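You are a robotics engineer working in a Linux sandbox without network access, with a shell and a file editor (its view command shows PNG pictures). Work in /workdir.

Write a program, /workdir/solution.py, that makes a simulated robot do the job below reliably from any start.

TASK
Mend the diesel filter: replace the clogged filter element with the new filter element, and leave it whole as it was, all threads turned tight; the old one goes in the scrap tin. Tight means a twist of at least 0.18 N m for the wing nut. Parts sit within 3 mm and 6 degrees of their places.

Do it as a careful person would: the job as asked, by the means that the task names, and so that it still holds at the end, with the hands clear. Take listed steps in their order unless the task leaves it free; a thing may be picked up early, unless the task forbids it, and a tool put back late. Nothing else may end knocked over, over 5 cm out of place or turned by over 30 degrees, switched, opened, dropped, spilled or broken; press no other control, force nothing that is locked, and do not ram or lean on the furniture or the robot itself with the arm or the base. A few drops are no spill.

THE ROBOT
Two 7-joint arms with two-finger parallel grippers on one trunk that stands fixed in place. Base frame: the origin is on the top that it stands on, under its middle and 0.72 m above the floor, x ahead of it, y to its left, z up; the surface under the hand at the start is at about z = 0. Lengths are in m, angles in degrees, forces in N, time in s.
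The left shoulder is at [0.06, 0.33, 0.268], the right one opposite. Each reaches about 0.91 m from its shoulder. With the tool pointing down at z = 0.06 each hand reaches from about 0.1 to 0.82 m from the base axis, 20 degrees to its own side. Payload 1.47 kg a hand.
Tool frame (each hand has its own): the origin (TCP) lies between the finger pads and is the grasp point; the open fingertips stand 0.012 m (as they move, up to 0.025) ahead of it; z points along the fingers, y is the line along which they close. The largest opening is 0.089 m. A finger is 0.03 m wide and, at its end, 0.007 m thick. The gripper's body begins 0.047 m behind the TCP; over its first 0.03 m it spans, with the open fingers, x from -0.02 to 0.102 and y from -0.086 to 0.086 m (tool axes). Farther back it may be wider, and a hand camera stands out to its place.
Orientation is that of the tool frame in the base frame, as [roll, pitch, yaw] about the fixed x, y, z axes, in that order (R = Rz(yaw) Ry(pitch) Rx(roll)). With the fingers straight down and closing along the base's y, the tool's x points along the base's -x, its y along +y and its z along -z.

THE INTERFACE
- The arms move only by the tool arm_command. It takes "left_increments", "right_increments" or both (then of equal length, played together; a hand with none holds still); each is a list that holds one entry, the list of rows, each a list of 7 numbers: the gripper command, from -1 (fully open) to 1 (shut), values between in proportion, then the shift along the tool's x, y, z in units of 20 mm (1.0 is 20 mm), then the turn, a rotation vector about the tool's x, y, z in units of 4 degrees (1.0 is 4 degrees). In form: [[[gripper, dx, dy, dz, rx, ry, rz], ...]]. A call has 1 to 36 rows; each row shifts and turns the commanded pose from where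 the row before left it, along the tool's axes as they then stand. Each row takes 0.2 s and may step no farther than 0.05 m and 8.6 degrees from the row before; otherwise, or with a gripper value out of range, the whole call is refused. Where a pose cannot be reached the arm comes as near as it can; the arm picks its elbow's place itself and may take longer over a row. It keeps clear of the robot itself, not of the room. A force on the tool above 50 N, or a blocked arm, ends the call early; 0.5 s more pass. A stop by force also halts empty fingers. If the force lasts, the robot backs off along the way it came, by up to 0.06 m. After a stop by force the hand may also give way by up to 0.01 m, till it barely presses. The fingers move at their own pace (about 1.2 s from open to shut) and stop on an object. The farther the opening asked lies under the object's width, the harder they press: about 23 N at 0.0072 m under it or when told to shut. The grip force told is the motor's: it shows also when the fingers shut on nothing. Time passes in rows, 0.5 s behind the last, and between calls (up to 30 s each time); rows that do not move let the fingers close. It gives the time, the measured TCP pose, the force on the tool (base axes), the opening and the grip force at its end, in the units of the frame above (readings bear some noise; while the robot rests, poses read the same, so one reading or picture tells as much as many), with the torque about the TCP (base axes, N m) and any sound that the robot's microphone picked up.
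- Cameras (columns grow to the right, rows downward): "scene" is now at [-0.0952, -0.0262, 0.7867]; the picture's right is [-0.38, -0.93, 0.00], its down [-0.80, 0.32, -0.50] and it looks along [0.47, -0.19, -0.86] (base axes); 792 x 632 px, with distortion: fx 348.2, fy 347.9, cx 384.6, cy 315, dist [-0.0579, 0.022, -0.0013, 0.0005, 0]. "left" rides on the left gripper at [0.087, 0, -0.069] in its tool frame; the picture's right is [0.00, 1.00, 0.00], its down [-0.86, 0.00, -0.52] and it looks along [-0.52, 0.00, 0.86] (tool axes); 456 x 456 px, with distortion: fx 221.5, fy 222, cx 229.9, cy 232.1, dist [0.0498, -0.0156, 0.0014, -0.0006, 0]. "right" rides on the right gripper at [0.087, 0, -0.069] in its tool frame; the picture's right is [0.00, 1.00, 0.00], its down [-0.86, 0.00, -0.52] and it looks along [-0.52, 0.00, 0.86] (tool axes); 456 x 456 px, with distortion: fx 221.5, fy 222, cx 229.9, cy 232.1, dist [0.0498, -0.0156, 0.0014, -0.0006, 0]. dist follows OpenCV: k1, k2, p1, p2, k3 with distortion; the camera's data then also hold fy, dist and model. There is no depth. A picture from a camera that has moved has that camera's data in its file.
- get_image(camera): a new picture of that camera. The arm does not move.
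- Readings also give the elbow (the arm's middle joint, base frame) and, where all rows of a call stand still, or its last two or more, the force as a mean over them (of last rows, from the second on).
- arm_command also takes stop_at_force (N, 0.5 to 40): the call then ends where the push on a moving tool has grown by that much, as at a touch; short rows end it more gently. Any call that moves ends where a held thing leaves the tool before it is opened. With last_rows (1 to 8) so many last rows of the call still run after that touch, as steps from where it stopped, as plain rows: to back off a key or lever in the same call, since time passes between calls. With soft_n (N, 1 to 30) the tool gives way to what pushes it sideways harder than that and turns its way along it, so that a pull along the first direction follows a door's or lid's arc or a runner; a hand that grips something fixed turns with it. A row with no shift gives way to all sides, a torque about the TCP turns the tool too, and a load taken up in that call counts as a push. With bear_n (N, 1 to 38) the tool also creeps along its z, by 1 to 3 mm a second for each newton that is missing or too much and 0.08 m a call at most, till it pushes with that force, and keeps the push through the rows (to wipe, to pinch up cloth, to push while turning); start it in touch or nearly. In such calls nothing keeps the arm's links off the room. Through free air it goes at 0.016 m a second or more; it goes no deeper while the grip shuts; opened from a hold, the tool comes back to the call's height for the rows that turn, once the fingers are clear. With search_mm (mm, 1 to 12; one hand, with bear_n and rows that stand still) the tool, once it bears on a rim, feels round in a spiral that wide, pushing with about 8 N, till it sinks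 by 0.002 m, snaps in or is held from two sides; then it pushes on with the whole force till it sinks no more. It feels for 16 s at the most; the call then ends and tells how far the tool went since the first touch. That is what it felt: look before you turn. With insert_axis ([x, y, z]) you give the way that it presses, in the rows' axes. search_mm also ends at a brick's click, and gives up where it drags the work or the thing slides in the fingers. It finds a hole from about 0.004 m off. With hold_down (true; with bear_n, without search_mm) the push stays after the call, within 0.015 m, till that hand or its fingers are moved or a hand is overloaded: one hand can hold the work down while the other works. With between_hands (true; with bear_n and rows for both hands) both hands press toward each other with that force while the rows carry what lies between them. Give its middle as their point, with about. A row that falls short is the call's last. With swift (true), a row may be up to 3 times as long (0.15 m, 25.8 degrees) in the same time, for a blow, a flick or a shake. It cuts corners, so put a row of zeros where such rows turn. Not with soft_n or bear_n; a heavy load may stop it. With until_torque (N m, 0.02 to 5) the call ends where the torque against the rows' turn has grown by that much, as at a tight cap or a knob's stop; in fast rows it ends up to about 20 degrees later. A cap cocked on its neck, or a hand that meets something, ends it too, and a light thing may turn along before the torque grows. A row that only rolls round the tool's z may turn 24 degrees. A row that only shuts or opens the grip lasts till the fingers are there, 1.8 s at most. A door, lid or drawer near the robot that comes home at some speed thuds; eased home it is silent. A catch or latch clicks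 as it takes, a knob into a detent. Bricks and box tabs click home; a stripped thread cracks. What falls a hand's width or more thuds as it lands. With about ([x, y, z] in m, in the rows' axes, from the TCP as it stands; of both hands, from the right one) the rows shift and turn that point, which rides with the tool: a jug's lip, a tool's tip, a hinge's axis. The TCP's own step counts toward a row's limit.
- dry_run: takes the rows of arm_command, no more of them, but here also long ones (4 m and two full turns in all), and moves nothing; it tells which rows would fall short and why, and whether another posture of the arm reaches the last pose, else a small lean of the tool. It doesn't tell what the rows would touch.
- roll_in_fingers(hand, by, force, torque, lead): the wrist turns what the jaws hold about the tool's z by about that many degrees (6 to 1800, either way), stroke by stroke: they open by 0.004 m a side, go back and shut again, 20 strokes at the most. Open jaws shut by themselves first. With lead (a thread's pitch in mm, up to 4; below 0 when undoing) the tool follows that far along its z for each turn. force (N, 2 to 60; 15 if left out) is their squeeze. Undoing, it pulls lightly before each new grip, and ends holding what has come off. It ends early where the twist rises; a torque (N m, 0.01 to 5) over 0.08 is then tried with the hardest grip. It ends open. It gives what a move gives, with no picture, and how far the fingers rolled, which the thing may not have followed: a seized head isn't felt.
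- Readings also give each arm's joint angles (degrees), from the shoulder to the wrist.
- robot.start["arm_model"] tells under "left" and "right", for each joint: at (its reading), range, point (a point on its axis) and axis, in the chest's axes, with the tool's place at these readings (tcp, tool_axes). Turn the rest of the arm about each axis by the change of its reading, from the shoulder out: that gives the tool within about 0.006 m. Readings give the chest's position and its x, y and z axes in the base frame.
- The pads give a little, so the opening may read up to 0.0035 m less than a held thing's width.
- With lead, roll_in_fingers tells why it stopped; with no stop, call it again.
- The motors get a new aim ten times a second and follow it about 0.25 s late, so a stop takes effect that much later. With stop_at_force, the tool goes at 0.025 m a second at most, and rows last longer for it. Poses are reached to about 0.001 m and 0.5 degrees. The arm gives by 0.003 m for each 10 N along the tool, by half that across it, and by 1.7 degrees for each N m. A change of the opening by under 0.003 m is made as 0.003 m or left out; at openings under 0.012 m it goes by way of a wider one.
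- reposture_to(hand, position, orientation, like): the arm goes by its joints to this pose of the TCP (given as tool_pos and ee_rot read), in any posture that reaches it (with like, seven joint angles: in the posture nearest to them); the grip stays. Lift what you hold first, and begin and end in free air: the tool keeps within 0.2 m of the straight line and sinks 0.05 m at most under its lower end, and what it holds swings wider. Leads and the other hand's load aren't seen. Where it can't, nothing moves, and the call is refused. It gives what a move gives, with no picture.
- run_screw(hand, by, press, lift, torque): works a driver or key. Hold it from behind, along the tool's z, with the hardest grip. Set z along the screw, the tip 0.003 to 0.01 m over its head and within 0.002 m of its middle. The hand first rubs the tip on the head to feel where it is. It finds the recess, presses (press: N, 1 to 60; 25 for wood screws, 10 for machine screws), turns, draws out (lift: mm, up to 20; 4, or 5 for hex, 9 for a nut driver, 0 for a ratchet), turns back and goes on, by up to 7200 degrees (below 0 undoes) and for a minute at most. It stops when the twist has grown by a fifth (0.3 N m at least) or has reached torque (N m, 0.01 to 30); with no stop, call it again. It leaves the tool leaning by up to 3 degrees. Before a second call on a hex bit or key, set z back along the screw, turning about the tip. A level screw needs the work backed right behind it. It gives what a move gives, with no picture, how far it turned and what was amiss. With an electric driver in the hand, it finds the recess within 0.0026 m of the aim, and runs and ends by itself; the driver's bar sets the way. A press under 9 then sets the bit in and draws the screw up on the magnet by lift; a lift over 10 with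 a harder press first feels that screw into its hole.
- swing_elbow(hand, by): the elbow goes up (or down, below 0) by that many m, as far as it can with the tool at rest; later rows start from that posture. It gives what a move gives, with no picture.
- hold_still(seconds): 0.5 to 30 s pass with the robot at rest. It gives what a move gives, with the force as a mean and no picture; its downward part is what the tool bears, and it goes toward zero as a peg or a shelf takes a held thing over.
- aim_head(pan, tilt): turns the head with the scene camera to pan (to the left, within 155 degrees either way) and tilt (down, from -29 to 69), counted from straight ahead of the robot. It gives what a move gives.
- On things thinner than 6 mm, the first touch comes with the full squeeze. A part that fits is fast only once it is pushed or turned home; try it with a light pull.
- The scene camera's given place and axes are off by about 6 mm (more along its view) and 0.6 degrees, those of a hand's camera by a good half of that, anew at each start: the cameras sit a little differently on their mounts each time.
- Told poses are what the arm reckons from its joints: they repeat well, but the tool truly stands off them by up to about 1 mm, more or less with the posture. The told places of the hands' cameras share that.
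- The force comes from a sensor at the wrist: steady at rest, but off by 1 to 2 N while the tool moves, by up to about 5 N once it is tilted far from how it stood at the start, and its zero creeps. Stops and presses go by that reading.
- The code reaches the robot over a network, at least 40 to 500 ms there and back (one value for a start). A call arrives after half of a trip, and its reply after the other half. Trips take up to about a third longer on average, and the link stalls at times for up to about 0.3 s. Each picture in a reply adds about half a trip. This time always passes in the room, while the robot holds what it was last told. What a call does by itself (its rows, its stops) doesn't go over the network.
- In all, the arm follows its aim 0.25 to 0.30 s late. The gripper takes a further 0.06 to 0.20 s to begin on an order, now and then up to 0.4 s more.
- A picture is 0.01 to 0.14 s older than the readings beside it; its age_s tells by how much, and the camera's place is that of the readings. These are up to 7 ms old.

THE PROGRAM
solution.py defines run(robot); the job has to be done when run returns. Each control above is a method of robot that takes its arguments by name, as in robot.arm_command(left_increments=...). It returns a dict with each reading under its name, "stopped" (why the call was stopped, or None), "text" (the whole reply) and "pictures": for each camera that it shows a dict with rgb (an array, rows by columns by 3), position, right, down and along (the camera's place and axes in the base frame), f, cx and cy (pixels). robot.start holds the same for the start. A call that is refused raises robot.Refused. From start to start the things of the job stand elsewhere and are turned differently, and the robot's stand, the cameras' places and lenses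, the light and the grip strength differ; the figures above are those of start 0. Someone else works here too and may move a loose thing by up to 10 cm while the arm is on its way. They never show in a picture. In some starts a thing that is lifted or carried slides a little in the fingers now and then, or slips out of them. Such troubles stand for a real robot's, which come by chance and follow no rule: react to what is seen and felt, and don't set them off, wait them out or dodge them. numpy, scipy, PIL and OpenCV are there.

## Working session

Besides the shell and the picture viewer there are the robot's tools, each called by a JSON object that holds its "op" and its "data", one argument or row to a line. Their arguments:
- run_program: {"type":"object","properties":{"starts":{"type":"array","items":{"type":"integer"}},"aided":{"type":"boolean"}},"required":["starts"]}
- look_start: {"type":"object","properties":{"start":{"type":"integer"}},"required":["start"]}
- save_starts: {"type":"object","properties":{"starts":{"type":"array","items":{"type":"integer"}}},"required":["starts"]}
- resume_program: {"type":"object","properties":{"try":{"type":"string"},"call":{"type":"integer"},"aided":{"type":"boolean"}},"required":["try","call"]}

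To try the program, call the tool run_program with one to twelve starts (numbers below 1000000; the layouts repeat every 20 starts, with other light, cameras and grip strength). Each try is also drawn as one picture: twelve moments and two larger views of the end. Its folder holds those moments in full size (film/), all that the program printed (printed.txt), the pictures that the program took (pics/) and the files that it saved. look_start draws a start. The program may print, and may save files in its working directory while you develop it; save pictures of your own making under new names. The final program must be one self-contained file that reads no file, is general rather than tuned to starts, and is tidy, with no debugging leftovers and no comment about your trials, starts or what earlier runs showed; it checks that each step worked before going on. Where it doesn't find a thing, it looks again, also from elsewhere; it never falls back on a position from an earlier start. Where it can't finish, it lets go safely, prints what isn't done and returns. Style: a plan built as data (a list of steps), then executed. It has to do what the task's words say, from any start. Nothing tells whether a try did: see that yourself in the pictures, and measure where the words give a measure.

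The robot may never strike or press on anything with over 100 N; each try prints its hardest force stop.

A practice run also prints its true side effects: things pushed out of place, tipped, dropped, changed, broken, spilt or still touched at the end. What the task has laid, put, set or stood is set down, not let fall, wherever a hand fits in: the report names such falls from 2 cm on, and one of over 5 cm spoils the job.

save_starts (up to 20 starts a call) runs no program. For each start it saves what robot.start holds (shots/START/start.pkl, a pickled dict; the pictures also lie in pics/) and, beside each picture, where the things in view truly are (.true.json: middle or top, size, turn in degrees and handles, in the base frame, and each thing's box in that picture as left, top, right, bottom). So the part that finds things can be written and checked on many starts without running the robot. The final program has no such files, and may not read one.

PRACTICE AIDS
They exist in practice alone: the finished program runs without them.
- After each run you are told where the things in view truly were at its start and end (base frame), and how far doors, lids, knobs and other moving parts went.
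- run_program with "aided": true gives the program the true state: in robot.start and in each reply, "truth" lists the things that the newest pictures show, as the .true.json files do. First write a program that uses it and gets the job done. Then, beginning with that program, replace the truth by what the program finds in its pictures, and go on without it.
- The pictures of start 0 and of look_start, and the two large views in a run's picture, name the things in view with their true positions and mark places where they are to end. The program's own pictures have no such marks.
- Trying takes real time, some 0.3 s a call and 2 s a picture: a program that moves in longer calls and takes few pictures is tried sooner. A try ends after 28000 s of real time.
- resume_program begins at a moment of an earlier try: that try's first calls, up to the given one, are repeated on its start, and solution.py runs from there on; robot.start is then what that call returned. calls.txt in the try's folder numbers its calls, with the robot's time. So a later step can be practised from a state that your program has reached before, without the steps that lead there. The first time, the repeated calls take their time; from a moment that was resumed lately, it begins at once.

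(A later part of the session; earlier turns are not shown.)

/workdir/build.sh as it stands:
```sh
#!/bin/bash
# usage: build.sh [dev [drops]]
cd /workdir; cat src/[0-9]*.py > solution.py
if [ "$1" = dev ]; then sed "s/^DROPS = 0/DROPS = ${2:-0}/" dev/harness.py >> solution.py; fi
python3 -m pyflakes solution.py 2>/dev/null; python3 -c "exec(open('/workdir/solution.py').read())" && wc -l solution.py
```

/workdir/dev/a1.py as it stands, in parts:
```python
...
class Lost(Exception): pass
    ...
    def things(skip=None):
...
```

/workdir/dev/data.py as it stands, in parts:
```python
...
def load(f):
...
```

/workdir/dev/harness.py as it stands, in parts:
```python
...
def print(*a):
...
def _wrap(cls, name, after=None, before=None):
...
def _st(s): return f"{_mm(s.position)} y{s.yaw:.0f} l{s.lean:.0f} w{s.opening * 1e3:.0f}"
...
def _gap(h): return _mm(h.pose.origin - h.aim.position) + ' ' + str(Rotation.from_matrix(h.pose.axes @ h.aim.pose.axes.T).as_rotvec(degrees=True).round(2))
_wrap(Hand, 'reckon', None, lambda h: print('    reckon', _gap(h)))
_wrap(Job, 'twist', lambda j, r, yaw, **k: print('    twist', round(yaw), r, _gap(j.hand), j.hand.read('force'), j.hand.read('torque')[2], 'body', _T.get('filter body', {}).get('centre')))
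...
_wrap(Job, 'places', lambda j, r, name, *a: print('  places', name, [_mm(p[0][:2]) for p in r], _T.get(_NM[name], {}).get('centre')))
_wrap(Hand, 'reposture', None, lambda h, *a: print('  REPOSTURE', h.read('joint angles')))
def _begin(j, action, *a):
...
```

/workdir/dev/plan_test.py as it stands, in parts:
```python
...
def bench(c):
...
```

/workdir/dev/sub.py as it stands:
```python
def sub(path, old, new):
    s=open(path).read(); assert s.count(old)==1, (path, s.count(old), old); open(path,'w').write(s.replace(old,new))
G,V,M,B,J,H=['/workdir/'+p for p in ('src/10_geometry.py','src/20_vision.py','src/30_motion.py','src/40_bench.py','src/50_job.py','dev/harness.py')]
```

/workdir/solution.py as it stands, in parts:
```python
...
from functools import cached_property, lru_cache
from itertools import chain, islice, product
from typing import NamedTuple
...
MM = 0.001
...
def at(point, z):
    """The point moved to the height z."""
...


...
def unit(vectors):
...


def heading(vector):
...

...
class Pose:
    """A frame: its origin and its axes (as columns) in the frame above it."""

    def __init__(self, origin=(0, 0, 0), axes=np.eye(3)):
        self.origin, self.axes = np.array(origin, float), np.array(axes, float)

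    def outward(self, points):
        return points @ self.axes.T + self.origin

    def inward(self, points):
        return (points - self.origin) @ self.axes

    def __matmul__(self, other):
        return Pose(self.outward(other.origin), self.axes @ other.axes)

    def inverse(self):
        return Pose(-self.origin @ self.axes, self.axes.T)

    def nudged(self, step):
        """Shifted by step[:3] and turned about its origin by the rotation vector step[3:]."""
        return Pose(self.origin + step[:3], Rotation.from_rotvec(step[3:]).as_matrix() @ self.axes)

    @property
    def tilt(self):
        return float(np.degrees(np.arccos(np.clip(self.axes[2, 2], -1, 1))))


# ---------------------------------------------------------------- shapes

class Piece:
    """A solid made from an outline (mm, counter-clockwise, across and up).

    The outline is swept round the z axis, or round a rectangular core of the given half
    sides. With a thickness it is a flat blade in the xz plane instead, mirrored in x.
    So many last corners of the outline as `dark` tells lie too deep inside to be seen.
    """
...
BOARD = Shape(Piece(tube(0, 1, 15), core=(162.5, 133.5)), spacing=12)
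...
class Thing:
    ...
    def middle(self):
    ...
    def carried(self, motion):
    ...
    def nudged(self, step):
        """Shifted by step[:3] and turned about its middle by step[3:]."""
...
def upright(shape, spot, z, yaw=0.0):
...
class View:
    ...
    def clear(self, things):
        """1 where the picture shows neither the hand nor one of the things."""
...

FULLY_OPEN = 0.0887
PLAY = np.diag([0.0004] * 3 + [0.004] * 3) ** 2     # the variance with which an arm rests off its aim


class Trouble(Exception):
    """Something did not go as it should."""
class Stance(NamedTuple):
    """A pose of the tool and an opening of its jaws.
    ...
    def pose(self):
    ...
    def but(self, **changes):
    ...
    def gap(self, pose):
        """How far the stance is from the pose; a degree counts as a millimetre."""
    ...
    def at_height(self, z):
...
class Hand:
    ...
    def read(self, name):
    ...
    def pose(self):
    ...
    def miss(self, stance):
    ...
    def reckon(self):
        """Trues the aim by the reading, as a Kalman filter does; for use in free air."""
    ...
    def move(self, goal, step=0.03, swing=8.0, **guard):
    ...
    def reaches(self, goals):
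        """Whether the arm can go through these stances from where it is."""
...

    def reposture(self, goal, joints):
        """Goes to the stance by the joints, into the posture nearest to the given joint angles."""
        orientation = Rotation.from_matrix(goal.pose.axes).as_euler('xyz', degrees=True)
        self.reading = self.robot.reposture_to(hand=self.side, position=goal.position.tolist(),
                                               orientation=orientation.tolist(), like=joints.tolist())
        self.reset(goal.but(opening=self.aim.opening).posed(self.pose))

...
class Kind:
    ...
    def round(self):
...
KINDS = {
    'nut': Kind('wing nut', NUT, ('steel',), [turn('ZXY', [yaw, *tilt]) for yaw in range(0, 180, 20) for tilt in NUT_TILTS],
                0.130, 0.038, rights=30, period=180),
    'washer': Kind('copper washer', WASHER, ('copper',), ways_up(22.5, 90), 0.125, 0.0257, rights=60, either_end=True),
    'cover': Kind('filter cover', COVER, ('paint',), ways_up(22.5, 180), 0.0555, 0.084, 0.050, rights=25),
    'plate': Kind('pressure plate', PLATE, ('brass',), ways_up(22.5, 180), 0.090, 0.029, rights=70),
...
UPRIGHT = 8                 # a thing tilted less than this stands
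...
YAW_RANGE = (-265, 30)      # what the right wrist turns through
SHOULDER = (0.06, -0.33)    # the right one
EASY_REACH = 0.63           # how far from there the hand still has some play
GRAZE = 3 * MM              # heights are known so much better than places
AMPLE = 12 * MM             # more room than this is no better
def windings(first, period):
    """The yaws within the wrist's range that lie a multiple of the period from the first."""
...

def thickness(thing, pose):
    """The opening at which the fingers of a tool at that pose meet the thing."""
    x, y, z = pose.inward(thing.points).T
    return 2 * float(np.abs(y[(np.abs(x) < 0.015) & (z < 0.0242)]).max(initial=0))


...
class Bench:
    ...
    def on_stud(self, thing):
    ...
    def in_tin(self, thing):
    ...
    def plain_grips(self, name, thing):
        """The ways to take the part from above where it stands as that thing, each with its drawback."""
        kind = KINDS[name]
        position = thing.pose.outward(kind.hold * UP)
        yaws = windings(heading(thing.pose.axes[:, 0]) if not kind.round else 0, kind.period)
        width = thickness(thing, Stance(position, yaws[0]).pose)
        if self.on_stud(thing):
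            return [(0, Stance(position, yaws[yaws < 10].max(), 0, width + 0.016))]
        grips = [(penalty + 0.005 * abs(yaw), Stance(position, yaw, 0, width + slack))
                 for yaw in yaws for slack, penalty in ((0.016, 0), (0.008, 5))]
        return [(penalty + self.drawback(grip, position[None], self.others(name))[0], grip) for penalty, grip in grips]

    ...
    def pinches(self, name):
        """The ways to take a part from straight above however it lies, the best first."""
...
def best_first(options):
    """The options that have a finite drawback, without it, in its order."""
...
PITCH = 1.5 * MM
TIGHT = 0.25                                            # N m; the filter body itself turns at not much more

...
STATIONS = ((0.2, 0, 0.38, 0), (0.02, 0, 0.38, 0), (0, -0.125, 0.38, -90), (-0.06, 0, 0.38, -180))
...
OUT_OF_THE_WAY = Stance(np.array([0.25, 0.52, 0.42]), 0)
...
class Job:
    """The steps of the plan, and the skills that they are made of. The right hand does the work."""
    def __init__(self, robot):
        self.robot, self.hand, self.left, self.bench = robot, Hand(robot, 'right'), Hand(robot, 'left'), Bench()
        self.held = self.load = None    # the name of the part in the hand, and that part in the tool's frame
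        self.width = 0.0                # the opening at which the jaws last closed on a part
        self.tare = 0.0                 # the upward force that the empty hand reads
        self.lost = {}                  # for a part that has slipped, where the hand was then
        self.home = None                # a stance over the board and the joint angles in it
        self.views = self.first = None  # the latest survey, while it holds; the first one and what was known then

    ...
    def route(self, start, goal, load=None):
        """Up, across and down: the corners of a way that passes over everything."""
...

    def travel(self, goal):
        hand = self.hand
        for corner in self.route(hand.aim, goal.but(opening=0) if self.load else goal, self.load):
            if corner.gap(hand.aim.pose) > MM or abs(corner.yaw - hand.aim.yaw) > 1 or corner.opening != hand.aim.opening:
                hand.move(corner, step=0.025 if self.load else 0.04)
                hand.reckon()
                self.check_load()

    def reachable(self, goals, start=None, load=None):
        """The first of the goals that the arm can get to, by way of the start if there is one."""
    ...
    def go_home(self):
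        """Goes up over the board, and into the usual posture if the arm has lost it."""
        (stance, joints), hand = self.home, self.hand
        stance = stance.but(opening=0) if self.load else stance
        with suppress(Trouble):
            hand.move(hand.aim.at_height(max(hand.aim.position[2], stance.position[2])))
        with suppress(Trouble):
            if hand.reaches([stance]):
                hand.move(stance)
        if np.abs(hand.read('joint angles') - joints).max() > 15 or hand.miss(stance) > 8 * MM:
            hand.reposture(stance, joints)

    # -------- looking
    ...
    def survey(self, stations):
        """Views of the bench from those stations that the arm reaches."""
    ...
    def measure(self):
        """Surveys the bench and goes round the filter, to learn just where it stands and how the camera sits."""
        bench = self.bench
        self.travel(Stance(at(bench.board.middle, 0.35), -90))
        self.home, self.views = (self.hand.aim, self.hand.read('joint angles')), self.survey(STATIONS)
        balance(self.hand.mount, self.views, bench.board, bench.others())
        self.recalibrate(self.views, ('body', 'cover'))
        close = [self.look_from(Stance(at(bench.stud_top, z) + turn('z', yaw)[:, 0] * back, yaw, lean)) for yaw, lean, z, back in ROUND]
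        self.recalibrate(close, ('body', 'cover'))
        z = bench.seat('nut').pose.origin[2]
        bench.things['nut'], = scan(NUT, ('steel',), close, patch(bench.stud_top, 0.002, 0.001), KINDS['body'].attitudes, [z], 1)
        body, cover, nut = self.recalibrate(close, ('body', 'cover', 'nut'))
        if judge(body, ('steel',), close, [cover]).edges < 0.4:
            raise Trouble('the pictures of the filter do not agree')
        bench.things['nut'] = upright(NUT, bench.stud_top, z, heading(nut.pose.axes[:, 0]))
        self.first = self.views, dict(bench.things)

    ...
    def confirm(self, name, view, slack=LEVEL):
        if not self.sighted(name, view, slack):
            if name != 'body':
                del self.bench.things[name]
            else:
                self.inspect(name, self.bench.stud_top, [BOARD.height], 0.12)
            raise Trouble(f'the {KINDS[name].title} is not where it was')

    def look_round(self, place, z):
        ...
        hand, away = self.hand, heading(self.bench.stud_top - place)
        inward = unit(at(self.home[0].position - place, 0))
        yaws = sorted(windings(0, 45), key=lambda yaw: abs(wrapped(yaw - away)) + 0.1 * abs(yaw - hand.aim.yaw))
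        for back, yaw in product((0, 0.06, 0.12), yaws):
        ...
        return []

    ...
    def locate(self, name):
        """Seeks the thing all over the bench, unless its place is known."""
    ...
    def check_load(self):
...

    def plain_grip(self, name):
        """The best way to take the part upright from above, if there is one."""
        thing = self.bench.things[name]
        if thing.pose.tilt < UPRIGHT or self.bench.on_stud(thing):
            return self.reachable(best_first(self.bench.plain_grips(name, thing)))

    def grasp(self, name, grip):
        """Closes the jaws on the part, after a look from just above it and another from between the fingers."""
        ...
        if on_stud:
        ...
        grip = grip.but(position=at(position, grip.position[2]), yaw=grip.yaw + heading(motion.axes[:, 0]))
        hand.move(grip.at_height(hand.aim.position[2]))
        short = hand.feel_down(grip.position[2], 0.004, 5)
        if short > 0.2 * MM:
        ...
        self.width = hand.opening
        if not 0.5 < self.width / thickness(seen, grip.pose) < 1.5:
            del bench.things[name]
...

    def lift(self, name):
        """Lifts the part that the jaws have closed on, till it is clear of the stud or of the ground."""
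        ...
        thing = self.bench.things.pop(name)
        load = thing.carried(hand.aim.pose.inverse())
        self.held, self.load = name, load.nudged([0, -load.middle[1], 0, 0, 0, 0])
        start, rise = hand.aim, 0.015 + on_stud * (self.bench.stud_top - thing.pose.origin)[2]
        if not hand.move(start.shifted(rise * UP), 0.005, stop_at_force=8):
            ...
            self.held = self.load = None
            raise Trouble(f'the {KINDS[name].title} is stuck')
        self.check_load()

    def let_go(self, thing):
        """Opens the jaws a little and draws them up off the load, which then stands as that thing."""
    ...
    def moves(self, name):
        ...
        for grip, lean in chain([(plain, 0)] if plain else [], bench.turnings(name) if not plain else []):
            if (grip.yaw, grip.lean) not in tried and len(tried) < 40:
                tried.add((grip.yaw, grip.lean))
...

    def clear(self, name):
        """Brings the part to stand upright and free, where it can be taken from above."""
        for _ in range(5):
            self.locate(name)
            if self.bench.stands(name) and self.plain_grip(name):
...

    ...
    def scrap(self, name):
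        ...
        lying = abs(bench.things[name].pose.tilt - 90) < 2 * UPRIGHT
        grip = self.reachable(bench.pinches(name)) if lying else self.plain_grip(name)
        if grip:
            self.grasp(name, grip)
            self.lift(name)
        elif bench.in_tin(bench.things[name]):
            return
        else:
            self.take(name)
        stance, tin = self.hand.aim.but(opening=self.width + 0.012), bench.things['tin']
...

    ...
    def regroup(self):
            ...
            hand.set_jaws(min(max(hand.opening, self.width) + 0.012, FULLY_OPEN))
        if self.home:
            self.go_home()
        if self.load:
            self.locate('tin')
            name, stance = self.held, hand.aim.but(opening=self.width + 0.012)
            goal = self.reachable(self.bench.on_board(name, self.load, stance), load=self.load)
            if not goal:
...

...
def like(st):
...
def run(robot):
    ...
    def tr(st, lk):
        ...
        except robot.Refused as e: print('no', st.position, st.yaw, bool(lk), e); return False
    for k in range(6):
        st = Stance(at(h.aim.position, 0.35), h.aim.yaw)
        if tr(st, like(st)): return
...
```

{"op": "resume_program", "data": {
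  "try": "017_start134",
  "call": 76
}}

```text
start 134: the program ran to its end; ended at 131 s after 12 calls; force stops 0; side effects: df element is still touched; picture: runs/019_start134/film.png
truly, at the start (base frame, m): new filter element middle [0.549, -0.015, 0.025], turned 95.0 degrees; filter cover middle [0.35, 0.091, 0.106], turned -90.0 degrees; copper washer middle [0.35, 0.091, 0.143], turned -90.0 degrees; wing nut middle [0.35, 0.091, 0.157], turned -90.0 degrees; scrap tin middle [0.298, -0.092, 0.033], turned -79.0 degrees; filter board middle [0.35, 0.016, 0.008], turned -90.0 degrees; rubber seal middle [0.371, -0.209, 0.033], turned -90.0 degrees; rubber seal middle [0.429, -0.209, 0.033], turned -90.0 degrees; filter body middle [0.35, 0.091, 0.084], turned -90.0 degrees; rubber seal middle [0.313, -0.209, 0.033], turned -90.0 degrees; rubber seal middle [0.255, -0.209, 0.033], turned -90.0 degrees; dust ring middle [0.371, -0.289, 0.033], turned -90.0 degrees; dust ring middle [0.429, -0.289, 0.033], turned -90.0 degrees; dust ring middle [0.313, -0.289, 0.033], turned -90.0 degrees; dust ring middle [0.255, -0.289, 0.033], turned -90.0 degrees; thick short bolt middle [0.502, 0.319, 0.011], turned 67.0 degrees
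truly, at the end (base frame, m): new filter element middle [0.519, 0.033, 0.251], turned 109.0 degrees; filter cover middle [0.35, 0.091, 0.106], turned -90.0 degrees; copper washer middle [0.35, 0.091, 0.143], turned -90.0 degrees; wing nut middle [0.35, 0.091, 0.157], turned -90.0 degrees; scrap tin middle [0.298, -0.092, 0.033], turned -79.0 degrees; filter body middle [0.35, 0.091, 0.084], turned -90.0 degrees; filter board middle [0.35, 0.016, 0.008], turned -90.0 degrees; rubber seal middle [0.429, -0.209, 0.033], turned -90.0 degrees; rubber seal middle [0.371, -0.209, 0.033], turned -90.0 degrees; rubber seal middle [0.313, -0.209, 0.033], turned -90.0 degrees; pebble middle [0.654, -0.216, 0.004], turned -71.0 degrees; thick short bolt middle [0.502, 0.319, 0.011], turned 67.0 degrees; dust ring middle [0.429, -0.289, 0.033], turned -90.0 degrees; small nut middle [0.542, 0.326, 0.007], turned -50.0 degrees; rubber seal middle [0.255, -0.209, 0.033], turned -90.0 degrees; small nut middle [0.526, 0.337, 0.007], turned -30.0 degrees
Stance(position=array([0.492 , 0.0231, 0.2538]), yaw=np.float64(-195.0), lean=np.float64(12.200000000000045), opening=0, roll=np.float64(0.0)) [-135.   -58.7  172.2   22.6  176.5  -92.  -124. ]
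no [0.492  0.0231 0.35  ] -195.0 True it found no way there; nothing moved
[-130.3  -43.   171.4   51.   171.4  -75.4 -125.7]
no [0.492  0.0231 0.35  ] -189.0 True it found no way there; nothing moved
[-126.   -35.1  169.7   64.9  166.7  -64.8 -126.7]
no [0.492  0.0231 0.35  ] -183.0 True it found no way there; nothing moved
[-121.4  -28.2  167.6   77.1  161.1  -54.7 -126.1]
no [0.492  0.0231 0.35  ] -177.0 True it found no way there; nothing moved
[-116.6  -22.3  165.1   88.   154.7  -45.3 -123.9]
no [0.492  0.0231 0.35  ] -171.0 True it found no way there; nothing moved
[-109.9  -16.3  160.7   99.6  145.   -34.9 -117.9]
no [0.492  0.0231 0.35  ] -165.0 True it found no way there; nothing moved
[ -92.8  -12.5  145.   110.9  131.9  -24.6 -106.9]
```

```bash
cd /workdir && grep -A1 REPOSTURE runs/01[5-7]*/log.txt | grep -v 017_start134 | cut -c1-170 | head -40; python3 - <<'E'
s=open('solution.py').read()
i=s.index("    for k in range(6):\n        st = Stance(at(h.aim.position, 0.35)")
s=s[:i]+'''    h.aim = h.aim.but(opening=0.08)
    p = h.aim.position
    for pos in (at(p, 0.35), at(p, 0.45), np.array([0.35, 0, 0.35]), np.array([0.45, -0.2, 0.45])):
        for yaw in (-180, -90, 0):
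            st = Stance(pos, yaw)
            if tr(st, like(st)): return
    for yaw in (-180, -90, 0):
        if tr(Stance(at(p, 0.35), yaw), None): break
    st = Stance(np.array([0.35, 0, 0.35]), -90); tr(st, like(st))
'''
open('solution.py','w').write(s)
E
```

```text
runs/015_start103/log.txt:[145]   REPOSTURE [-13.3   7.4  71.6  93.7  -7.   84.  -31.1]
runs/015_start103/log.txt-[152]     reckon (-1.2 0.3 -0.3) [ 0.21  0.35 -0.4 ]
--
runs/015_start103/log.txt:[313]   REPOSTURE [ 21.1   3.4  33.7  93.6  -1.8  83.7 -34.9]
runs/015_start103/log.txt-[315]   dry right hand would fall short: row 3, 4 (row 3: the arm is stretched; short by 0.015 m and 6.0 degrees; no clear posture reaches the l
--
runs/015_start103/log.txt:[385]   REPOSTURE [ 14.    3.4  41.1  93.9  -2.2  83.5 -34.5]
runs/015_start103/log.txt-[387]   dry right hand would fall short: row 4, 5 (row 4: the arm is stretched; short by 0.015 m and 6.0 degrees; no clear posture reaches the l
--
runs/015_start103/log.txt:[454]   REPOSTURE [ 22.7   3.1  32.   93.8  -1.5  83.6 -35.2]
runs/015_start103/log.txt-[456]   dry right hand would fall short: row 3, 4 (row 3: the arm is stretched; short by 0.015 m and 6.0 degrees; no clear posture reaches the l
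--
runs/015_start103/log.txt:[1002]   REPOSTURE [  8.2   3.8  47.3  93.8  -2.9  83.8 -34.2]
runs/015_start103/log.txt-[1004] The filter is mended.
--
runs/015_start104/log.txt:[125]   REPOSTURE [ 12.7  19.8  55.8  80.6 -16.3  88.4 -22.5]
runs/015_start104/log.txt-[131]     reckon (0.4 -0.2 -0.6) [-0.28  0.14  0.1 ]
--
runs/015_start104/log.txt:[276]   REPOSTURE [ 37.6  13.3  22.8  81.5  -5.2  86.2 -29.9]
runs/015_start104/log.txt-[277]   dry right hand would fall short: row 3, 4 (row 3: the arm is stretched; short by 0.057 m and 25.0 degrees; no clear posture reaches the 
--
runs/015_start104/log.txt:[344]   REPOSTURE [ 33.9  13.8  27.4  81.3  -6.6  86.4 -29. ]
runs/015_start104/log.txt-[346]   dry right hand would fall short: row 4, 5 (row 4: the arm is stretched; short by 0.055 m and 25.0 degrees; no clear posture reaches the 
--
runs/015_start104/log.txt:[825]   REPOSTURE [ 20.6  16.9  44.5  80.6 -11.7  87.4 -25.2]
runs/015_start104/log.txt-[826] The filter is mended.
--
runs/015_start105/log.txt:[708]   REPOSTURE [-54.2  16.2 113.8 102.5 -15.   84.4 -27.8]
runs/015_start105/log.txt-[711] The filter is mended.
--
runs/015_start106/log.txt:[142]   REPOSTURE [ 19.9  -6.1  28.3 102.8   2.7  82.5 -42.3]
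runs/015_start106/log.txt-[148]     reckon (-0.5 0.9 0.7) [0.28 0.14 0.2 ]
--
runs/015_start106/log.txt:[783]   REPOSTURE [  0.3  -7.7  46.1 102.5   5.4  82.8 -44.5]
runs/015_start106/log.txt-[786] The filter is mended.
--
runs/015_start107/log.txt:[711]   REPOSTURE [  4.1 -24.4  37.6 114.9  14.6  84.9 -52.3]
runs/015_start107/log.txt-[713] The filter is mended.
--
runs/015_start108/log.txt:[768]   REPOSTURE [-96.7   6.3 148.8 102.8  -3.4  82.5 -36.9]
```

{"op": "resume_program", "data": {
  "try": "017_start134",
  "call": 66
}}

```text
start 134: the program ran to its end; ended at 107 s after 1 calls; force stops 0; side effects: none; picture: runs/020_start134/film.png
truly, at the start (base frame, m): new filter element middle [0.549, -0.015, 0.025], turned 95.0 degrees; filter cover middle [0.35, 0.091, 0.106], turned -90.0 degrees; copper washer middle [0.35, 0.091, 0.143], turned -90.0 degrees; wing nut middle [0.35, 0.091, 0.157], turned -90.0 degrees; scrap tin middle [0.298, -0.092, 0.033], turned -79.0 degrees; filter board middle [0.35, 0.016, 0.008], turned -90.0 degrees; rubber seal middle [0.371, -0.209, 0.033], turned -90.0 degrees; rubber seal middle [0.429, -0.209, 0.033], turned -90.0 degrees; filter body middle [0.35, 0.091, 0.084], turned -90.0 degrees; rubber seal middle [0.313, -0.209, 0.033], turned -90.0 degrees; rubber seal middle [0.255, -0.209, 0.033], turned -90.0 degrees; dust ring middle [0.371, -0.289, 0.033], turned -90.0 degrees; dust ring middle [0.429, -0.289, 0.033], turned -90.0 degrees; dust ring middle [0.313, -0.289, 0.033], turned -90.0 degrees; dust ring middle [0.255, -0.289, 0.033], turned -90.0 degrees; thick short bolt middle [0.502, 0.319, 0.011], turned 67.0 degrees
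truly, at the end (base frame, m): new filter element middle [0.549, -0.015, 0.025], turned 95.0 degrees; filter cover middle [0.35, 0.091, 0.106], turned -90.0 degrees; copper washer middle [0.35, 0.091, 0.143], turned -90.0 degrees; wing nut middle [0.35, 0.091, 0.157], turned -90.0 degrees; scrap tin middle [0.298, -0.092, 0.033], turned -79.0 degrees; filter body middle [0.35, 0.091, 0.084], turned -90.0 degrees; rubber seal middle [0.429, -0.209, 0.033], turned -90.0 degrees; filter board middle [0.35, 0.016, 0.008], turned -90.0 degrees; rubber seal middle [0.371, -0.209, 0.033], turned -90.0 degrees; leaflet middle [0.794, -0.2, 0.133], turned -86.0 degrees; pebble middle [0.654, -0.216, 0.004], turned -71.0 degrees; rubber seal middle [0.313, -0.209, 0.033], turned -90.0 degrees; dust ring middle [0.429, -0.289, 0.033], turned -90.0 degrees; dust ring middle [0.371, -0.289, 0.033], turned -90.0 degrees
Stance(position=array([ 0.5206, -0.0165,  0.2209]), yaw=np.float64(-175.8304859201125), lean=np.float64(50.20038624890037), opening=0, roll=np.float64(0.19203239192118668)) [-53.9 -54.9  93.8 131.1  70.3  15.1  -7.6]
OK Stance(position=array([ 0.5206, -0.0165,  0.35  ]), yaw=-180, lean=0.0, opening=0.0887, roll=0.0) [19.240532739713395, 20, 15, 100, 0, 70, 34.24053273971339] [36.3, 16.8, -2.6, 75.6, 0.7, 87.4, 33.8] 106.8 0.0679 None
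```

```bash
cd /workdir && cat > /tmp/e.py <<'E'
exec(open('/workdir/dev/sub.py').read())
sub(M,'''    def reposture(self, goal, joints):
        """Goes to the stance by the joints, into the posture nearest to the given joint angles."""
        orientation = Rotation.from_matrix(goal.pose.axes).as_euler('xyz', degrees=True)
        self.reading = self.robot.reposture_to(hand=self.side, position=goal.position.tolist(),
                                               orientation=orientation.tolist(), like=joints.tolist())
''','''    @property
    def cramp(self):
        """How far the upper arm has rolled; the arm lets it drift, till its joints come to their ends."""
        return abs(self.read('joint angles')[2])

    def reposture(self, goal):
        """Goes to the stance by the joints, into the usual posture with the elbow up."""
        bearing = heading(goal.position[:2] - SHOULDER)
        joints = [bearing, 20, 0, 100, 0, 70, float(np.clip(bearing - 180 - goal.yaw, -165, 165))]
        orientation = Rotation.from_matrix(goal.pose.axes).as_euler('xyz', degrees=True)
        self.reading = self.robot.reposture_to(hand=self.side, position=goal.position.tolist(),
                                               orientation=orientation.tolist(), like=joints)
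''')
sub(B,'''SHOULDER = (0.06, -0.33)    # the right one
EASY_REACH = 0.63           # how far from there the hand still has some play
''','''EASY_REACH = 0.63           # how far from the shoulder the hand still has some play
''')
sub(M,'''FULLY_OPEN = 0.0887
''','''FULLY_OPEN = 0.0887
SHOULDER = (0.06, -0.33)                            # the right one
''')
sub(B,'''def thickness(thing, pose):
    """The opening at which the fingers of a tool at that pose meet the thing."""
    x, y, z = pose.inward(thing.points).T
    return 2 * float(np.abs(y[(np.abs(x) < 0.015) & (z < 0.0242)]).max(initial=0))
''','''def between_jaws(thing, pose):
    """The opening at which the fingers of a tool at that pose meet the thing, and how far off centre that is."""
    x, y, z = pose.inward(thing.points).T
    y = y[(np.abs(x) < 0.015) & (z < 0.0242)]
    return (float(np.ptp(y)), (y.min() + y.max()) / 2) if len(y) else (0.0, 0.0)
''')
sub(B,"width = thickness(thing, Stance(position, yaws[0]).pose)","width = between_jaws(thing, Stance(position, yaws[0]).pose)[0]")
sub(J,'''        if not 0.5 < self.width / thickness(seen, grip.pose) < 1.5:''','''        if not 0.66 * self.width < between_jaws(seen, grip.pose)[0] < 2 * self.width:''')
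sub(J,'''        load = thing.carried(hand.aim.pose.inverse())
        self.held, self.load = name, load.nudged([0, -load.middle[1], 0, 0, 0, 0])
''','''        load = thing.carried(hand.aim.pose.inverse())
        self.held, self.load = name, load.nudged([0, -between_jaws(load, Pose())[1], 0, 0, 0, 0])
''')
sub(J,'''    def travel(self, goal):
        hand = self.hand
        for corner in self.route(hand.aim, goal.but(opening=0) if self.load else goal, self.load):
            if corner.gap(hand.aim.pose) > MM or abs(corner.yaw - hand.aim.yaw) > 1 or corner.opening != hand.aim.opening:
                hand.move(corner, step=0.025 if self.load else 0.04)
                hand.reckon()
                self.check_load()
''','''    def glide(self, goal):
        """Goes straight to the stance through free air; if the arm falls short, it comes back."""
        hand, start = self.hand, self.hand.aim
        if goal.gap(start.pose) > MM or abs(goal.yaw - start.yaw) > 1 or goal.opening != start.opening:
            try:
                hand.move(goal, step=0.025 if self.load else 0.04)
            except Trouble:
                hand.move(start)
                raise
            hand.reckon()
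            self.check_load()

    def travel(self, goal):
        """Goes to the stance over everything, and on the way mends the arm's posture if need be."""
        hand = self.hand
        up, across, goal = self.route(hand.aim, goal.but(opening=0) if self.load else goal, self.load)
        self.glide(up)
        self.glide(across)
        aloft = across.at_height(max(across.position[2], ALOFT))
        if hand.cramp > 60 and hand.reaches([aloft]):
            self.glide(aloft)
            with suppress(self.robot.Refused):
                hand.reposture(aloft)
        self.glide(goal)
''')
sub(J,'''        """Goes up over the board, and into the usual posture if the arm has lost it."""
        (stance, joints), hand = self.home, self.hand
        stance = stance.but(opening=0) if self.load else stance
        with suppress(Trouble):
            hand.move(hand.aim.at_height(max(hand.aim.position[2], stance.position[2])))
        with suppress(Trouble):
            if hand.reaches([stance]):
                hand.move(stance)
        if np.abs(hand.read('joint angles') - joints).max() > 15 or hand.miss(stance) > 8 * MM:
            hand.reposture(stance, joints)
''','''        """Goes up over the board, and into the usual posture if the arm has lost it."""
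        hand, home = self.hand, Stance(at(self.bench.board.middle, ALOFT), -90, opening=0 if self.load else FULLY_OPEN)
        with suppress(Trouble):
            hand.move(hand.aim.at_height(max(hand.aim.position[2], ALOFT)))
        with suppress(Trouble):
            if hand.reaches([home]):
                self.glide(home)
        if hand.cramp > 30 or hand.miss(home) > 8 * MM:
            hand.reposture(home)
''')
sub(J,'''        self.home = None                # a stance over the board and the joint angles in it
''','''        self.failures = []              # the grips that have failed since the last one that held
''')
sub(J,'''        self.travel(Stance(at(bench.board.middle, 0.35), -90))
        self.home, self.views = (self.hand.aim, self.hand.read('joint angles')), self.survey(STATIONS)
''','''        self.views = self.survey(STATIONS)
''')
sub(J,"inward = unit(at(self.home[0].position - place, 0))","inward = unit(at(self.bench.board.middle - place, 0))")
sub(J,'''        if self.home:
            self.go_home()
        if self.load:
            self.locate('tin')
            name, stance = self.held, hand.aim.but(opening=self.width + 0.012)
''','''        stance = hand.aim.but(opening=self.width + 0.012)
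        if self.bench.board:
            self.go_home()
        if self.load:
            name = self.held
            self.locate('tin')
''')
sub(J,'''TIGHT = 0.25 ''','''ALOFT = 0.35                                            # at this height the hand may swing about
TIGHT = 0.25 ''')
# taboo
sub(J,'''    def plain_grip(self, name):
        """The best way to take the part upright from above, if there is one."""
        thing = self.bench.things[name]
        if thing.pose.tilt < UPRIGHT or self.bench.on_stud(thing):
            return self.reachable(best_first(self.bench.plain_grips(name, thing)))
''','''    def has_failed(self, grip):
        return any(grip.gap(failure.pose) < 0.025 for failure in self.failures)

    def plain_grip(self, name):
        """The best way to take the part upright from above, if there is one."""
        thing = self.bench.things[name]
        if thing.pose.tilt < UPRIGHT or self.bench.on_stud(thing):
            return self.reachable(sorted(best_first(self.bench.plain_grips(name, thing)), key=self.has_failed))
''')
sub(J,'''        hand.move(grip.at_height(hand.aim.position[2]))
        short =''','''        self.failures.append(grip)
        hand.move(grip.at_height(hand.aim.position[2]))
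        short =''')
sub(J,'''            raise Trouble(f'the {KINDS[name].title} is stuck')
        self.check_load()
''','''            raise Trouble(f'the {KINDS[name].title} is stuck')
        self.check_load()
        self.failures.clear()
''')
sub(J,"if (grip.yaw, grip.lean) not in tried and len(tried) < 40:","if (grip.yaw, grip.lean) not in tried and len(tried) < 40 and (plain or not self.has_failed(grip)):")
sub(J,'''                del self.bench.things[name]
                raise Trouble(f'there is no way to get at''','''                del self.bench.things[name], self.failures[:]
                raise Trouble(f'there is no way to get at''')
sub(J,"for _ in range(5):\n            self.locate(name)","for _ in range(6):\n            self.locate(name)")
sub(J,'''        grip = self.reachable(bench.pinches(name)) if lying else self.plain_grip(name)
        if grip:
            self.grasp(name, grip)
            self.lift(name)
        elif bench.in_tin(bench.things[name]):
            return
        else:
''','''        grip = self.reachable(filterfalse(self.has_failed, bench.pinches(name))) if lying else self.plain_grip(name)
        if bench.in_tin(bench.things[name]) and (not grip or len(self.failures) > 2):
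            return
        if grip:
            self.grasp(name, grip)
            self.lift(name)
        else:
''')
sub(G,"import chain, islice, product","import chain, filterfalse, islice, product")
sub(H,"_wrap(Hand, 'reposture', None, lambda h, *a: print('  REPOSTURE', h.read('joint angles')))","_wrap(Hand, 'reposture', lambda h, r, *a: print('   -> ', h.read('joint angles')), lambda h, g: print('  REPOSTURE', h.read('joint angles'), _st(g)))")
sub(H,"_wrap(Hand, 'reckon', None, lambda h: print('    reckon', _gap(h)))","_wrap(Hand, 'reckon', None, lambda h: print('    reckon', _gap(h), _st(h.aim), h.read('joint angles').astype(int)))")
E
python3 /tmp/e.py && ./build.sh && cat >> solution.py <<'E'

def run(robot):
    j = Job(robot); h = j.hand; j.left.move(OUT_OF_THE_WAY, step=0.04)
    j.bench.board = upright(BOARD, (0.33, 0.02), 0, -90)
    rng = np.random.default_rng(int(robot.start['right_tool_pos'][0] * 1e4)); log = open('log.txt', 'w'); n = dict(rep=0, ref=0, trouble=0, unreach=0, homefail=0)
    rp = h.reposture
    def reposture(g):
        a = h.read('joint angles').astype(int); n['rep'] += 1
        try: rp(g); print('   REP', a, h.read('joint angles').astype(int), file=log)
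        except robot.Refused as e: n['ref'] += 1; print('   REFUSED', a, g.position.round(2), g.yaw, g.lean, file=log); raise
    h.reposture = reposture
    for k in range(90):
        g = Stance(np.array([rng.uniform(0.2, 0.56), rng.uniform(-0.2, 0.22), 0.24]), rng.choice(windings(0, 15)), rng.choice([0, 0, 0, -40, -20, 20, 40, 50]))
        if not j.reachable([g]): n['unreach'] += 1; print('unreach', g.position.round(2), g.yaw, g.lean, file=log); continue
        try: j.travel(g); print('at', g.position.round(2), g.yaw, g.lean, h.read('joint angles').astype(int), file=log)
        except (Trouble, robot.Refused) as e:
            n['trouble'] += 1; print('TROUBLE', e, g.position.round(2), g.yaw, g.lean, h.read('joint angles').astype(int), file=log)
            try: j.go_home()
            except (Trouble, robot.Refused) as e: n['homefail'] += 1; print('HOMEFAIL', e, file=log)
    print(n)
E
```

```text
1694 solution.py
```

{"op": "run_program", "data": {
  "starts": [134,120],
  "aided": true
}}

```text
start 134: the program ran to its end; ended at 435 s after 229 calls; force stops 0; side effects: none; picture: runs/021_start134/film.png
truly, at the start (base frame, m): new filter element middle [0.549, -0.015, 0.025], turned 95.0 degrees; filter cover middle [0.35, 0.091, 0.106], turned -90.0 degrees; copper washer middle [0.35, 0.091, 0.143], turned -90.0 degrees; wing nut middle [0.35, 0.091, 0.157], turned -90.0 degrees; scrap tin middle [0.298, -0.092, 0.033], turned -79.0 degrees; filter board middle [0.35, 0.016, 0.008], turned -90.0 degrees; rubber seal middle [0.371, -0.209, 0.033], turned -90.0 degrees; rubber seal middle [0.429, -0.209, 0.033], turned -90.0 degrees; filter body middle [0.35, 0.091, 0.084], turned -90.0 degrees; rubber seal middle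 [0.313, -0.209, 0.033], turned -90.0 degrees; rubber seal middle [0.255, -0.209, 0.033], turned -90.0 degrees; dust ring middle [0.371, -0.289, 0.033], turned -90.0 degrees; dust ring middle [0.429, -0.289, 0.033], turned -90.0 degrees; dust ring middle [0.313, -0.289, 0.033], turned -90.0 degrees; dust ring middle [0.255, -0.289, 0.033], turned -90.0 degrees; thick short bolt middle [0.502, 0.319, 0.011], turned 67.0 degrees
truly, at the end (base frame, m): new filter element middle [0.549, -0.015, 0.025], turned 95.0 degrees; filter cover middle [0.35, 0.091, 0.106], turned -90.0 degrees; copper washer middle [0.35, 0.091, 0.143], turned -90.0 degrees; wing nut middle [0.35, 0.091, 0.157], turned -90.0 degrees; scrap tin middle [0.298, -0.092, 0.033], turned -79.0 degrees; filter body middle [0.35, 0.091, 0.084], turned -90.0 degrees; filter board middle [0.35, 0.016, 0.008], turned -90.0 degrees; thick short bolt middle [0.502, 0.319, 0.011], turned 67.0 degrees; small nut middle [0.542, 0.326, 0.007], turned -50.0 degrees; small nut middle [0.526, 0.337, 0.007], turned -30.0 degrees; thin short bolt middle [0.528, 0.355, 0.009], turned 105.0 degrees; flat washer middle [0.553, 0.343, 0.005], turned -90.0 degrees; big nut middle [0.519, 0.371, 0.009], turned -70.0 degrees; big nut middle [0.545, 0.377, 0.009], turned -90.0 degrees; ball stud middle [0.594, 0.362, 0.016], turned to -0.0 degrees (shut 0.0, open 22.0); ball joint middle [0.63, 0.347, 0.014], turned 122.0 degrees
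truly, parts that move: ball stud turns from 0 (shut) to 22 (open) degrees: -0 at the start, -0 to -0 on the way, -0 at the end
{'rep': 12, 'ref': 0, 'trouble': 0, 'unreach': 5, 'homefail': 0}

start 120: the program ran to its end; ended at 437 s after 226 calls; force stops 0; side effects: none; picture: runs/021_start120/film.png
truly, at the start (base frame, m): new filter element middle [0.406, -0.204, 0.05], turned 57.0 degrees; filter cover middle [0.3, -0.009, 0.106], turned -90.0 degrees; copper washer middle [0.3, -0.009, 0.143], turned -90.0 degrees; wing nut middle [0.3, -0.009, 0.157], turned -90.0 degrees; scrap tin middle [0.24, -0.184, 0.033], turned -90.0 degrees; rubber seal middle [0.321, -0.309, 0.033], turned -90.0 degrees; ball joint middle [0.58, 0.247, 0.014], turned 122.0 degrees; small nut middle [0.492, 0.226, 0.007], turned -50.0 degrees; thick short bolt middle [0.452, 0.219, 0.011], turned 67.0 degrees; rubber seal middle [0.263, -0.309, 0.033], turned -90.0 degrees; rubber seal middle [0.379, -0.309, 0.033], turned -90.0 degrees; ball stud middle [0.544, 0.262, 0.016], turned to -0.0 degrees (shut 0.0, open 22.0); small nut middle [0.476, 0.237, 0.007], turned -30.0 degrees; flat washer middle [0.503, 0.243, 0.005], turned -90.0 degrees; parts tray middle [0.618, 0.216, 0.014], turned -51.0 degrees; thin short bolt middle [0.478, 0.255, 0.009], turned 105.0 degrees
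truly, at the end (base frame, m): new filter element middle [0.406, -0.204, 0.05], turned 57.0 degrees; filter cover middle [0.3, -0.009, 0.106], turned -90.0 degrees; copper washer middle [0.3, -0.009, 0.143], turned -90.0 degrees; wing nut middle [0.3, -0.009, 0.157], turned -90.0 degrees; scrap tin middle [0.24, -0.184, 0.033], turned -90.0 degrees; filter body middle [0.3, -0.009, 0.084], turned -90.0 degrees; filter board middle [0.3, -0.084, 0.008], turned -90.0 degrees; rubber seal middle [0.379, -0.309, 0.033], turned -90.0 degrees; rubber seal middle [0.321, -0.309, 0.033], turned -90.0 degrees; pebble middle [0.604, -0.316, 0.004], turned -71.0 degrees; rubber seal middle [0.263, -0.309, 0.033], turned -90.0 degrees; dust ring middle [0.379, -0.389, 0.033], turned -90.0 degrees; leaflet middle [0.746, -0.312, 0.133], turned -93.0 degrees; dust ring middle [0.321, -0.389, 0.033], turned -90.0 degrees; pebble middle [0.6, -0.377, 0.005], turned 53.0 degrees; thick short bolt middle [0.452, 0.219, 0.011], turned 67.0 degrees
truly, parts that move: ball stud turns from 0 (shut) to 22 (open) degrees: -0 at the start, -0 to -0 on the way, -0 at the end
{'rep': 11, 'ref': 0, 'trouble': 0, 'unreach': 4, 'homefail': 0}
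```

```bash
cd /workdir && grep -h -A1 "REP\|unreach" runs/021_start1*/log.txt | grep -v "^--" | cut -c1-110 | head -64
```

```text
   REP [-25 -31  73 120 -13  37  63] [ 13  -7  45 117 -50  50  87]
at [0.43 0.07 0.24] -180.0 50 [ 13   3  47 124 -68  48 107]
   REP [ 21 -16  45 129 -26  17  48] [ 58 -10  11 127 -47  23  62]
at [0.27 0.19 0.24] -135.0 50 [ 51  -1  15 130 -80  17  95]
unreach [0.45 0.19 0.24] 15.0 20
at [0.25 0.11 0.24] 30.0 0 [  28    1   38  113   -1   65 -142]
   REP [ 90 -62 -49 135  -6  76 -64] [  10  -30    1  132   38   93 -111]
at [ 0.29 -0.12  0.24] -60.0 40 [  11  -27    2  146   40   77 -121]
unreach [0.5  0.18 0.24] -225.0 -20
at [ 0.56 -0.    0.24] -225.0 20 [ 34  22   7  88 -24  70  95]
   REP [101   8 -65 100  49  76 -96] [ 19   4  22 101  39  70 -90]
at [0.37 0.12 0.24] -60.0 40 [  20    8   23  113   43   56 -101]
   REP [ 112  -38  -59  113   -2  115 -128] [  67  -15  -31  112    8  117 -153]
at [ 0.24 -0.16  0.24] 15.0 40 [  66  -12  -32  128    7   99 -159]
unreach [0.56 0.16 0.24] -150.0 0
at [0.22 0.05 0.24] -195.0 -40 [  8   1  39 118  34  82  51]
   REP [-18 -47  70 106   4 101 101] [ 47  -4  32 105 -23 109 137]
at [ 0.22 -0.03  0.24] -240.0 40 [ 46  -2  33 120 -23  93 144]
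   REP [155 -73 -67  92 -17 126 -92] [   4   10   32   92   15  125 -153]
at [ 0.29 -0.09  0.24] 15.0 50 [   4   12   32  107   12  108 -157]
   REP [-39 -29  81  92  18 108 -35] [ 51   1  12  93  -4 104 -11]
at [0.25 0.02 0.24] -105.0 -20 [ 50   2  13 110  -4  87 -10]
unreach [0.43 0.2  0.24] 0.0 -40
at [0.29 0.19 0.24] -60.0 0 [ 57  19  10  90  -3  70 -51]
   REP [ -9 -61  68 129  46  37  11] [ 40 -18  33 129 -43  35  74]
at [0.26 0.15 0.24] -150.0 50 [ 31  -9  42 135 -66  29  99]
   REP [ 102  -12  -66  101  -11   83 -112] [  30   -4   -1  101    0   82 -121]
at [ 0.46 -0.11  0.24] -30.0 0 [  30   -3   -1  118    0   64 -121]
   REP [ 79 -42 -44 143   4  28 -45] [ 37 -29  -9 140  48  41 -76]
at [ 0.41 -0.05  0.24] -105.0 50 [ 45 -20 -14 148  67  30 -99]
   REP [-49  81 117 116 -26  84 -56] [  45   -7  -24  114   41   95 -118]
at [ 0.34 -0.05  0.24] -45.0 50 [  44   -1  -24  125   44   84 -130]
   REP [-42 -57  68 115   1  91  87] [ 23  -7  31 112 -34 106 128]
at [ 0.36 -0.16  0.24] -255.0 50 [ 23  -2  31 125 -35  93 139]
   REP [ 20  36  72  70 -34  96 -35] [ 63  19   2  71   0  89 -54]
at [0.3  0.19 0.24] -60.0 0 [ 62  18   3  91  -1  70 -53]
unreach [0.53 0.19 0.24] -240.0 50
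at [0.3  0.07 0.24] -135.0 -20 [ 91  18 -41  94  13  92   2]
   REP [130 -80 -55 125 -30  83 -46] [  35  -20   -5  124   36   88 -109]
at [ 0.27 -0.04  0.24] -45.0 40 [  35  -17   -4  138   39   74 -120]
unreach [ 0.54 -0.14  0.24] 0.0 50
   REP [ -26   33  108   99  -31   91 -110] [  62   -4   -3  101    0   82 -136]
at [0.3  0.06 0.24] 15.0 0 [  61   -2   -2  118    0   64 -135]
   REP [ 149   -7 -103   94   -7   83  -28] [ 40   2   0  94   0  83 -33]
at [ 0.43 -0.01  0.24] -105.0 0 [ 39   3   1 111   0  65 -33]
unreach [0.27 0.2  0.24] 15.0 50
at [0.38 0.07 0.24] -45.0 0 [ 66   8 -16 105   2  66 -85]
   REP [-31 -46  65 126  -4  51  66] [  6 -17  41 123 -42  63  94]
at [ 0.45 -0.08  0.24] -210.0 50 [  3  -8  46 132 -54  57 112]
   REP [-45  39 113 124 -45  37  12] [ 29 -13  25 125  34  32 -42]
at [0.34 0.13 0.24] -105.0 40 [ 34  -4  25 134  47  16 -57]
   REP [ -9 -28  54 110  22  87 114] [ 57 -13   2 110   0  82 134]
at [0.26 0.02 0.24] -255.0 0 [ 56 -12   3 127   0  64 134]
unreach [0.53 0.07 0.24] -135.0 -40
at [ 0.35 -0.02  0.24] -165.0 0 [ 54  -9  -6 125  -1  64  33]
   REP [  7  21  63  86 -50 110 127] [ 64  11  -7  88 -34  98 117]
at [ 0.43 -0.02  0.24] -240.0 40 [ 63  14  -7 102 -33  84 125]
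   REP [ 93 -45 -66 124 -25  43 -24] [ 39 -14 -25 123  31  45 -65]
at [ 0.54 -0.15  0.24] -120.0 40 [ 42  -7 -28 133  48  33 -82]
unreach [0.51 0.21 0.24] -195.0 0
at [ 0.53 -0.09  0.24] -105.0 -20 [ 43  22 -13  85  -8  87 -42]
   REP [ -5 -79  58 141  45  51  15] [ 68 -31   8 140 -49  54  86]
at [0.27 0.03 0.24] -165.0 50 [ 62 -24  12 150 -61  42 103]
```

```bash
cd /workdir && sed -i 's/best_first(b.turnings(\([^)]*\)))\[0\]/next(b.turnings(\1))/' dev/park_test.py && cat dev/park_test.py && time python3 dev/park_test.py 2>&1 | tail -30; ./build.sh dev 2
```

```text
exec(open('/workdir/dev/eng.py').read())
import json
def bench_of(k,rng,wild):
    d=[json.load(open(f)) for f in glob.glob(f'/workdir/shots/{k}/pics/*.true.json')]; d=[x for e in d for x in (e if isinstance(e,list) else e['things'])]; b=Bench(); T={x['name']:x for x in d}
    c=np.array((T.get('filter body') or T['filter cover'])['centre']); b.things['body']=Thing(BODY,Pose(at(c,.015),turn('z',-90))); b.board=Thing(BOARD,Pose(at(c,0)+[0,-.075,0]+at(rng.normal(0,.001,2),0),turn('z',-90)))
    for n in ['old','plate','cover','washer','nut']: b.things[n]=b.seat(n)
    t=T['scrap tin']; b.things['tin']=centred(TIN,np.array(t['centre']),turn('z',t['yaw']))
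    t=T['new filter element']; b.things['new']=centred(ELEMENT,np.array(t['centre']),turn('ZY',[t['yaw']-90,t['tilt']]))
    while wild:
        b.things['tin']=upright(TIN,c[:2]+rng.uniform([-.12,-.2],[.09,-.13]),.015,rng.uniform(0,180))
        if b.things['new'].pose.tilt<45: b.things['new']=upright(ELEMENT,c[:2]+rng.uniform([-.11,-.2],[.11,-.05]),.015)
        if b.room(b.things['new'].points[None],[b.things['tin'],b.things['body']])[0]>.01 and b.room(b.things['tin'].points[None],[b.things['body']])[0]>.005: break
    return b
rng=np.random.default_rng(int(sys.argv[1]))
for wild in (0,1):
  for k in range(int(sys.argv[1]),20,2):
    b=bench_of(k,rng,wild); F=at(b.stud_top,0); o=f'{k}{"w"*wild}:'; t0=time.time()
    try:
      if b.things['new'].pose.tilt>45:
        g,lean=next(b.turnings('new')); load=b.things['new'].carried(g.pose.inverse()); L=(0,next(b.on_board('new',load,g.but(lean=lean))))
        b.things['new']=centred(ELEMENT,at(load.carried(L[1].pose).middle,.05),np.eye(3)); o+=f' erect {np.round((b.things["new"].middle-F)[:2]*1e3).astype(int)} |'
      for n in ['nut','washer','cover','plate']:
        g=b.plain_grips(n,b.things[n])[0][1]; load=b.things[n].carried(g.pose.inverse()); L=(0,next(b.on_board(n,load,g))); b.things[n]=load.carried(L[1].pose)
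        o+=f' {n[0]}{np.round((b.things[n].middle-F)[:2]*1e3).astype(int)}'
      g=b.plain_grips("old",b.things["old"])[0][1]; load=b.things['old'].carried(g.pose.inverse()); L=(0,b.into_tin('old',load,g.but(opening=.064))[0]); b.things['old']=load.carried(L[1].pose); o+=f' |  |'
      for n in ['new','plate','cover','washer','nut']:
        c,g=min(b.plain_grips(n,b.things[n]),key=lambda o:o[0]); o+=f' {c:.0f}'; b.things[n]=b.seat(n)
    except (ValueError,StopIteration,IndexError) as e: o+=' FAIL '+n
    print(o,f'{time.time()-t0:.0f}s',flush=True)
Traceback (most recent call last):
  File "/workdir/dev/park_test.py", line 14, in <module>
    rng=np.random.default_rng(int(sys.argv[1]))
                                  ~~~~~~~~^^^
IndexError: list index out of range
1790 solution.py
real	0m1.787s
user	0m1.441s
sys	0m0.213s
```

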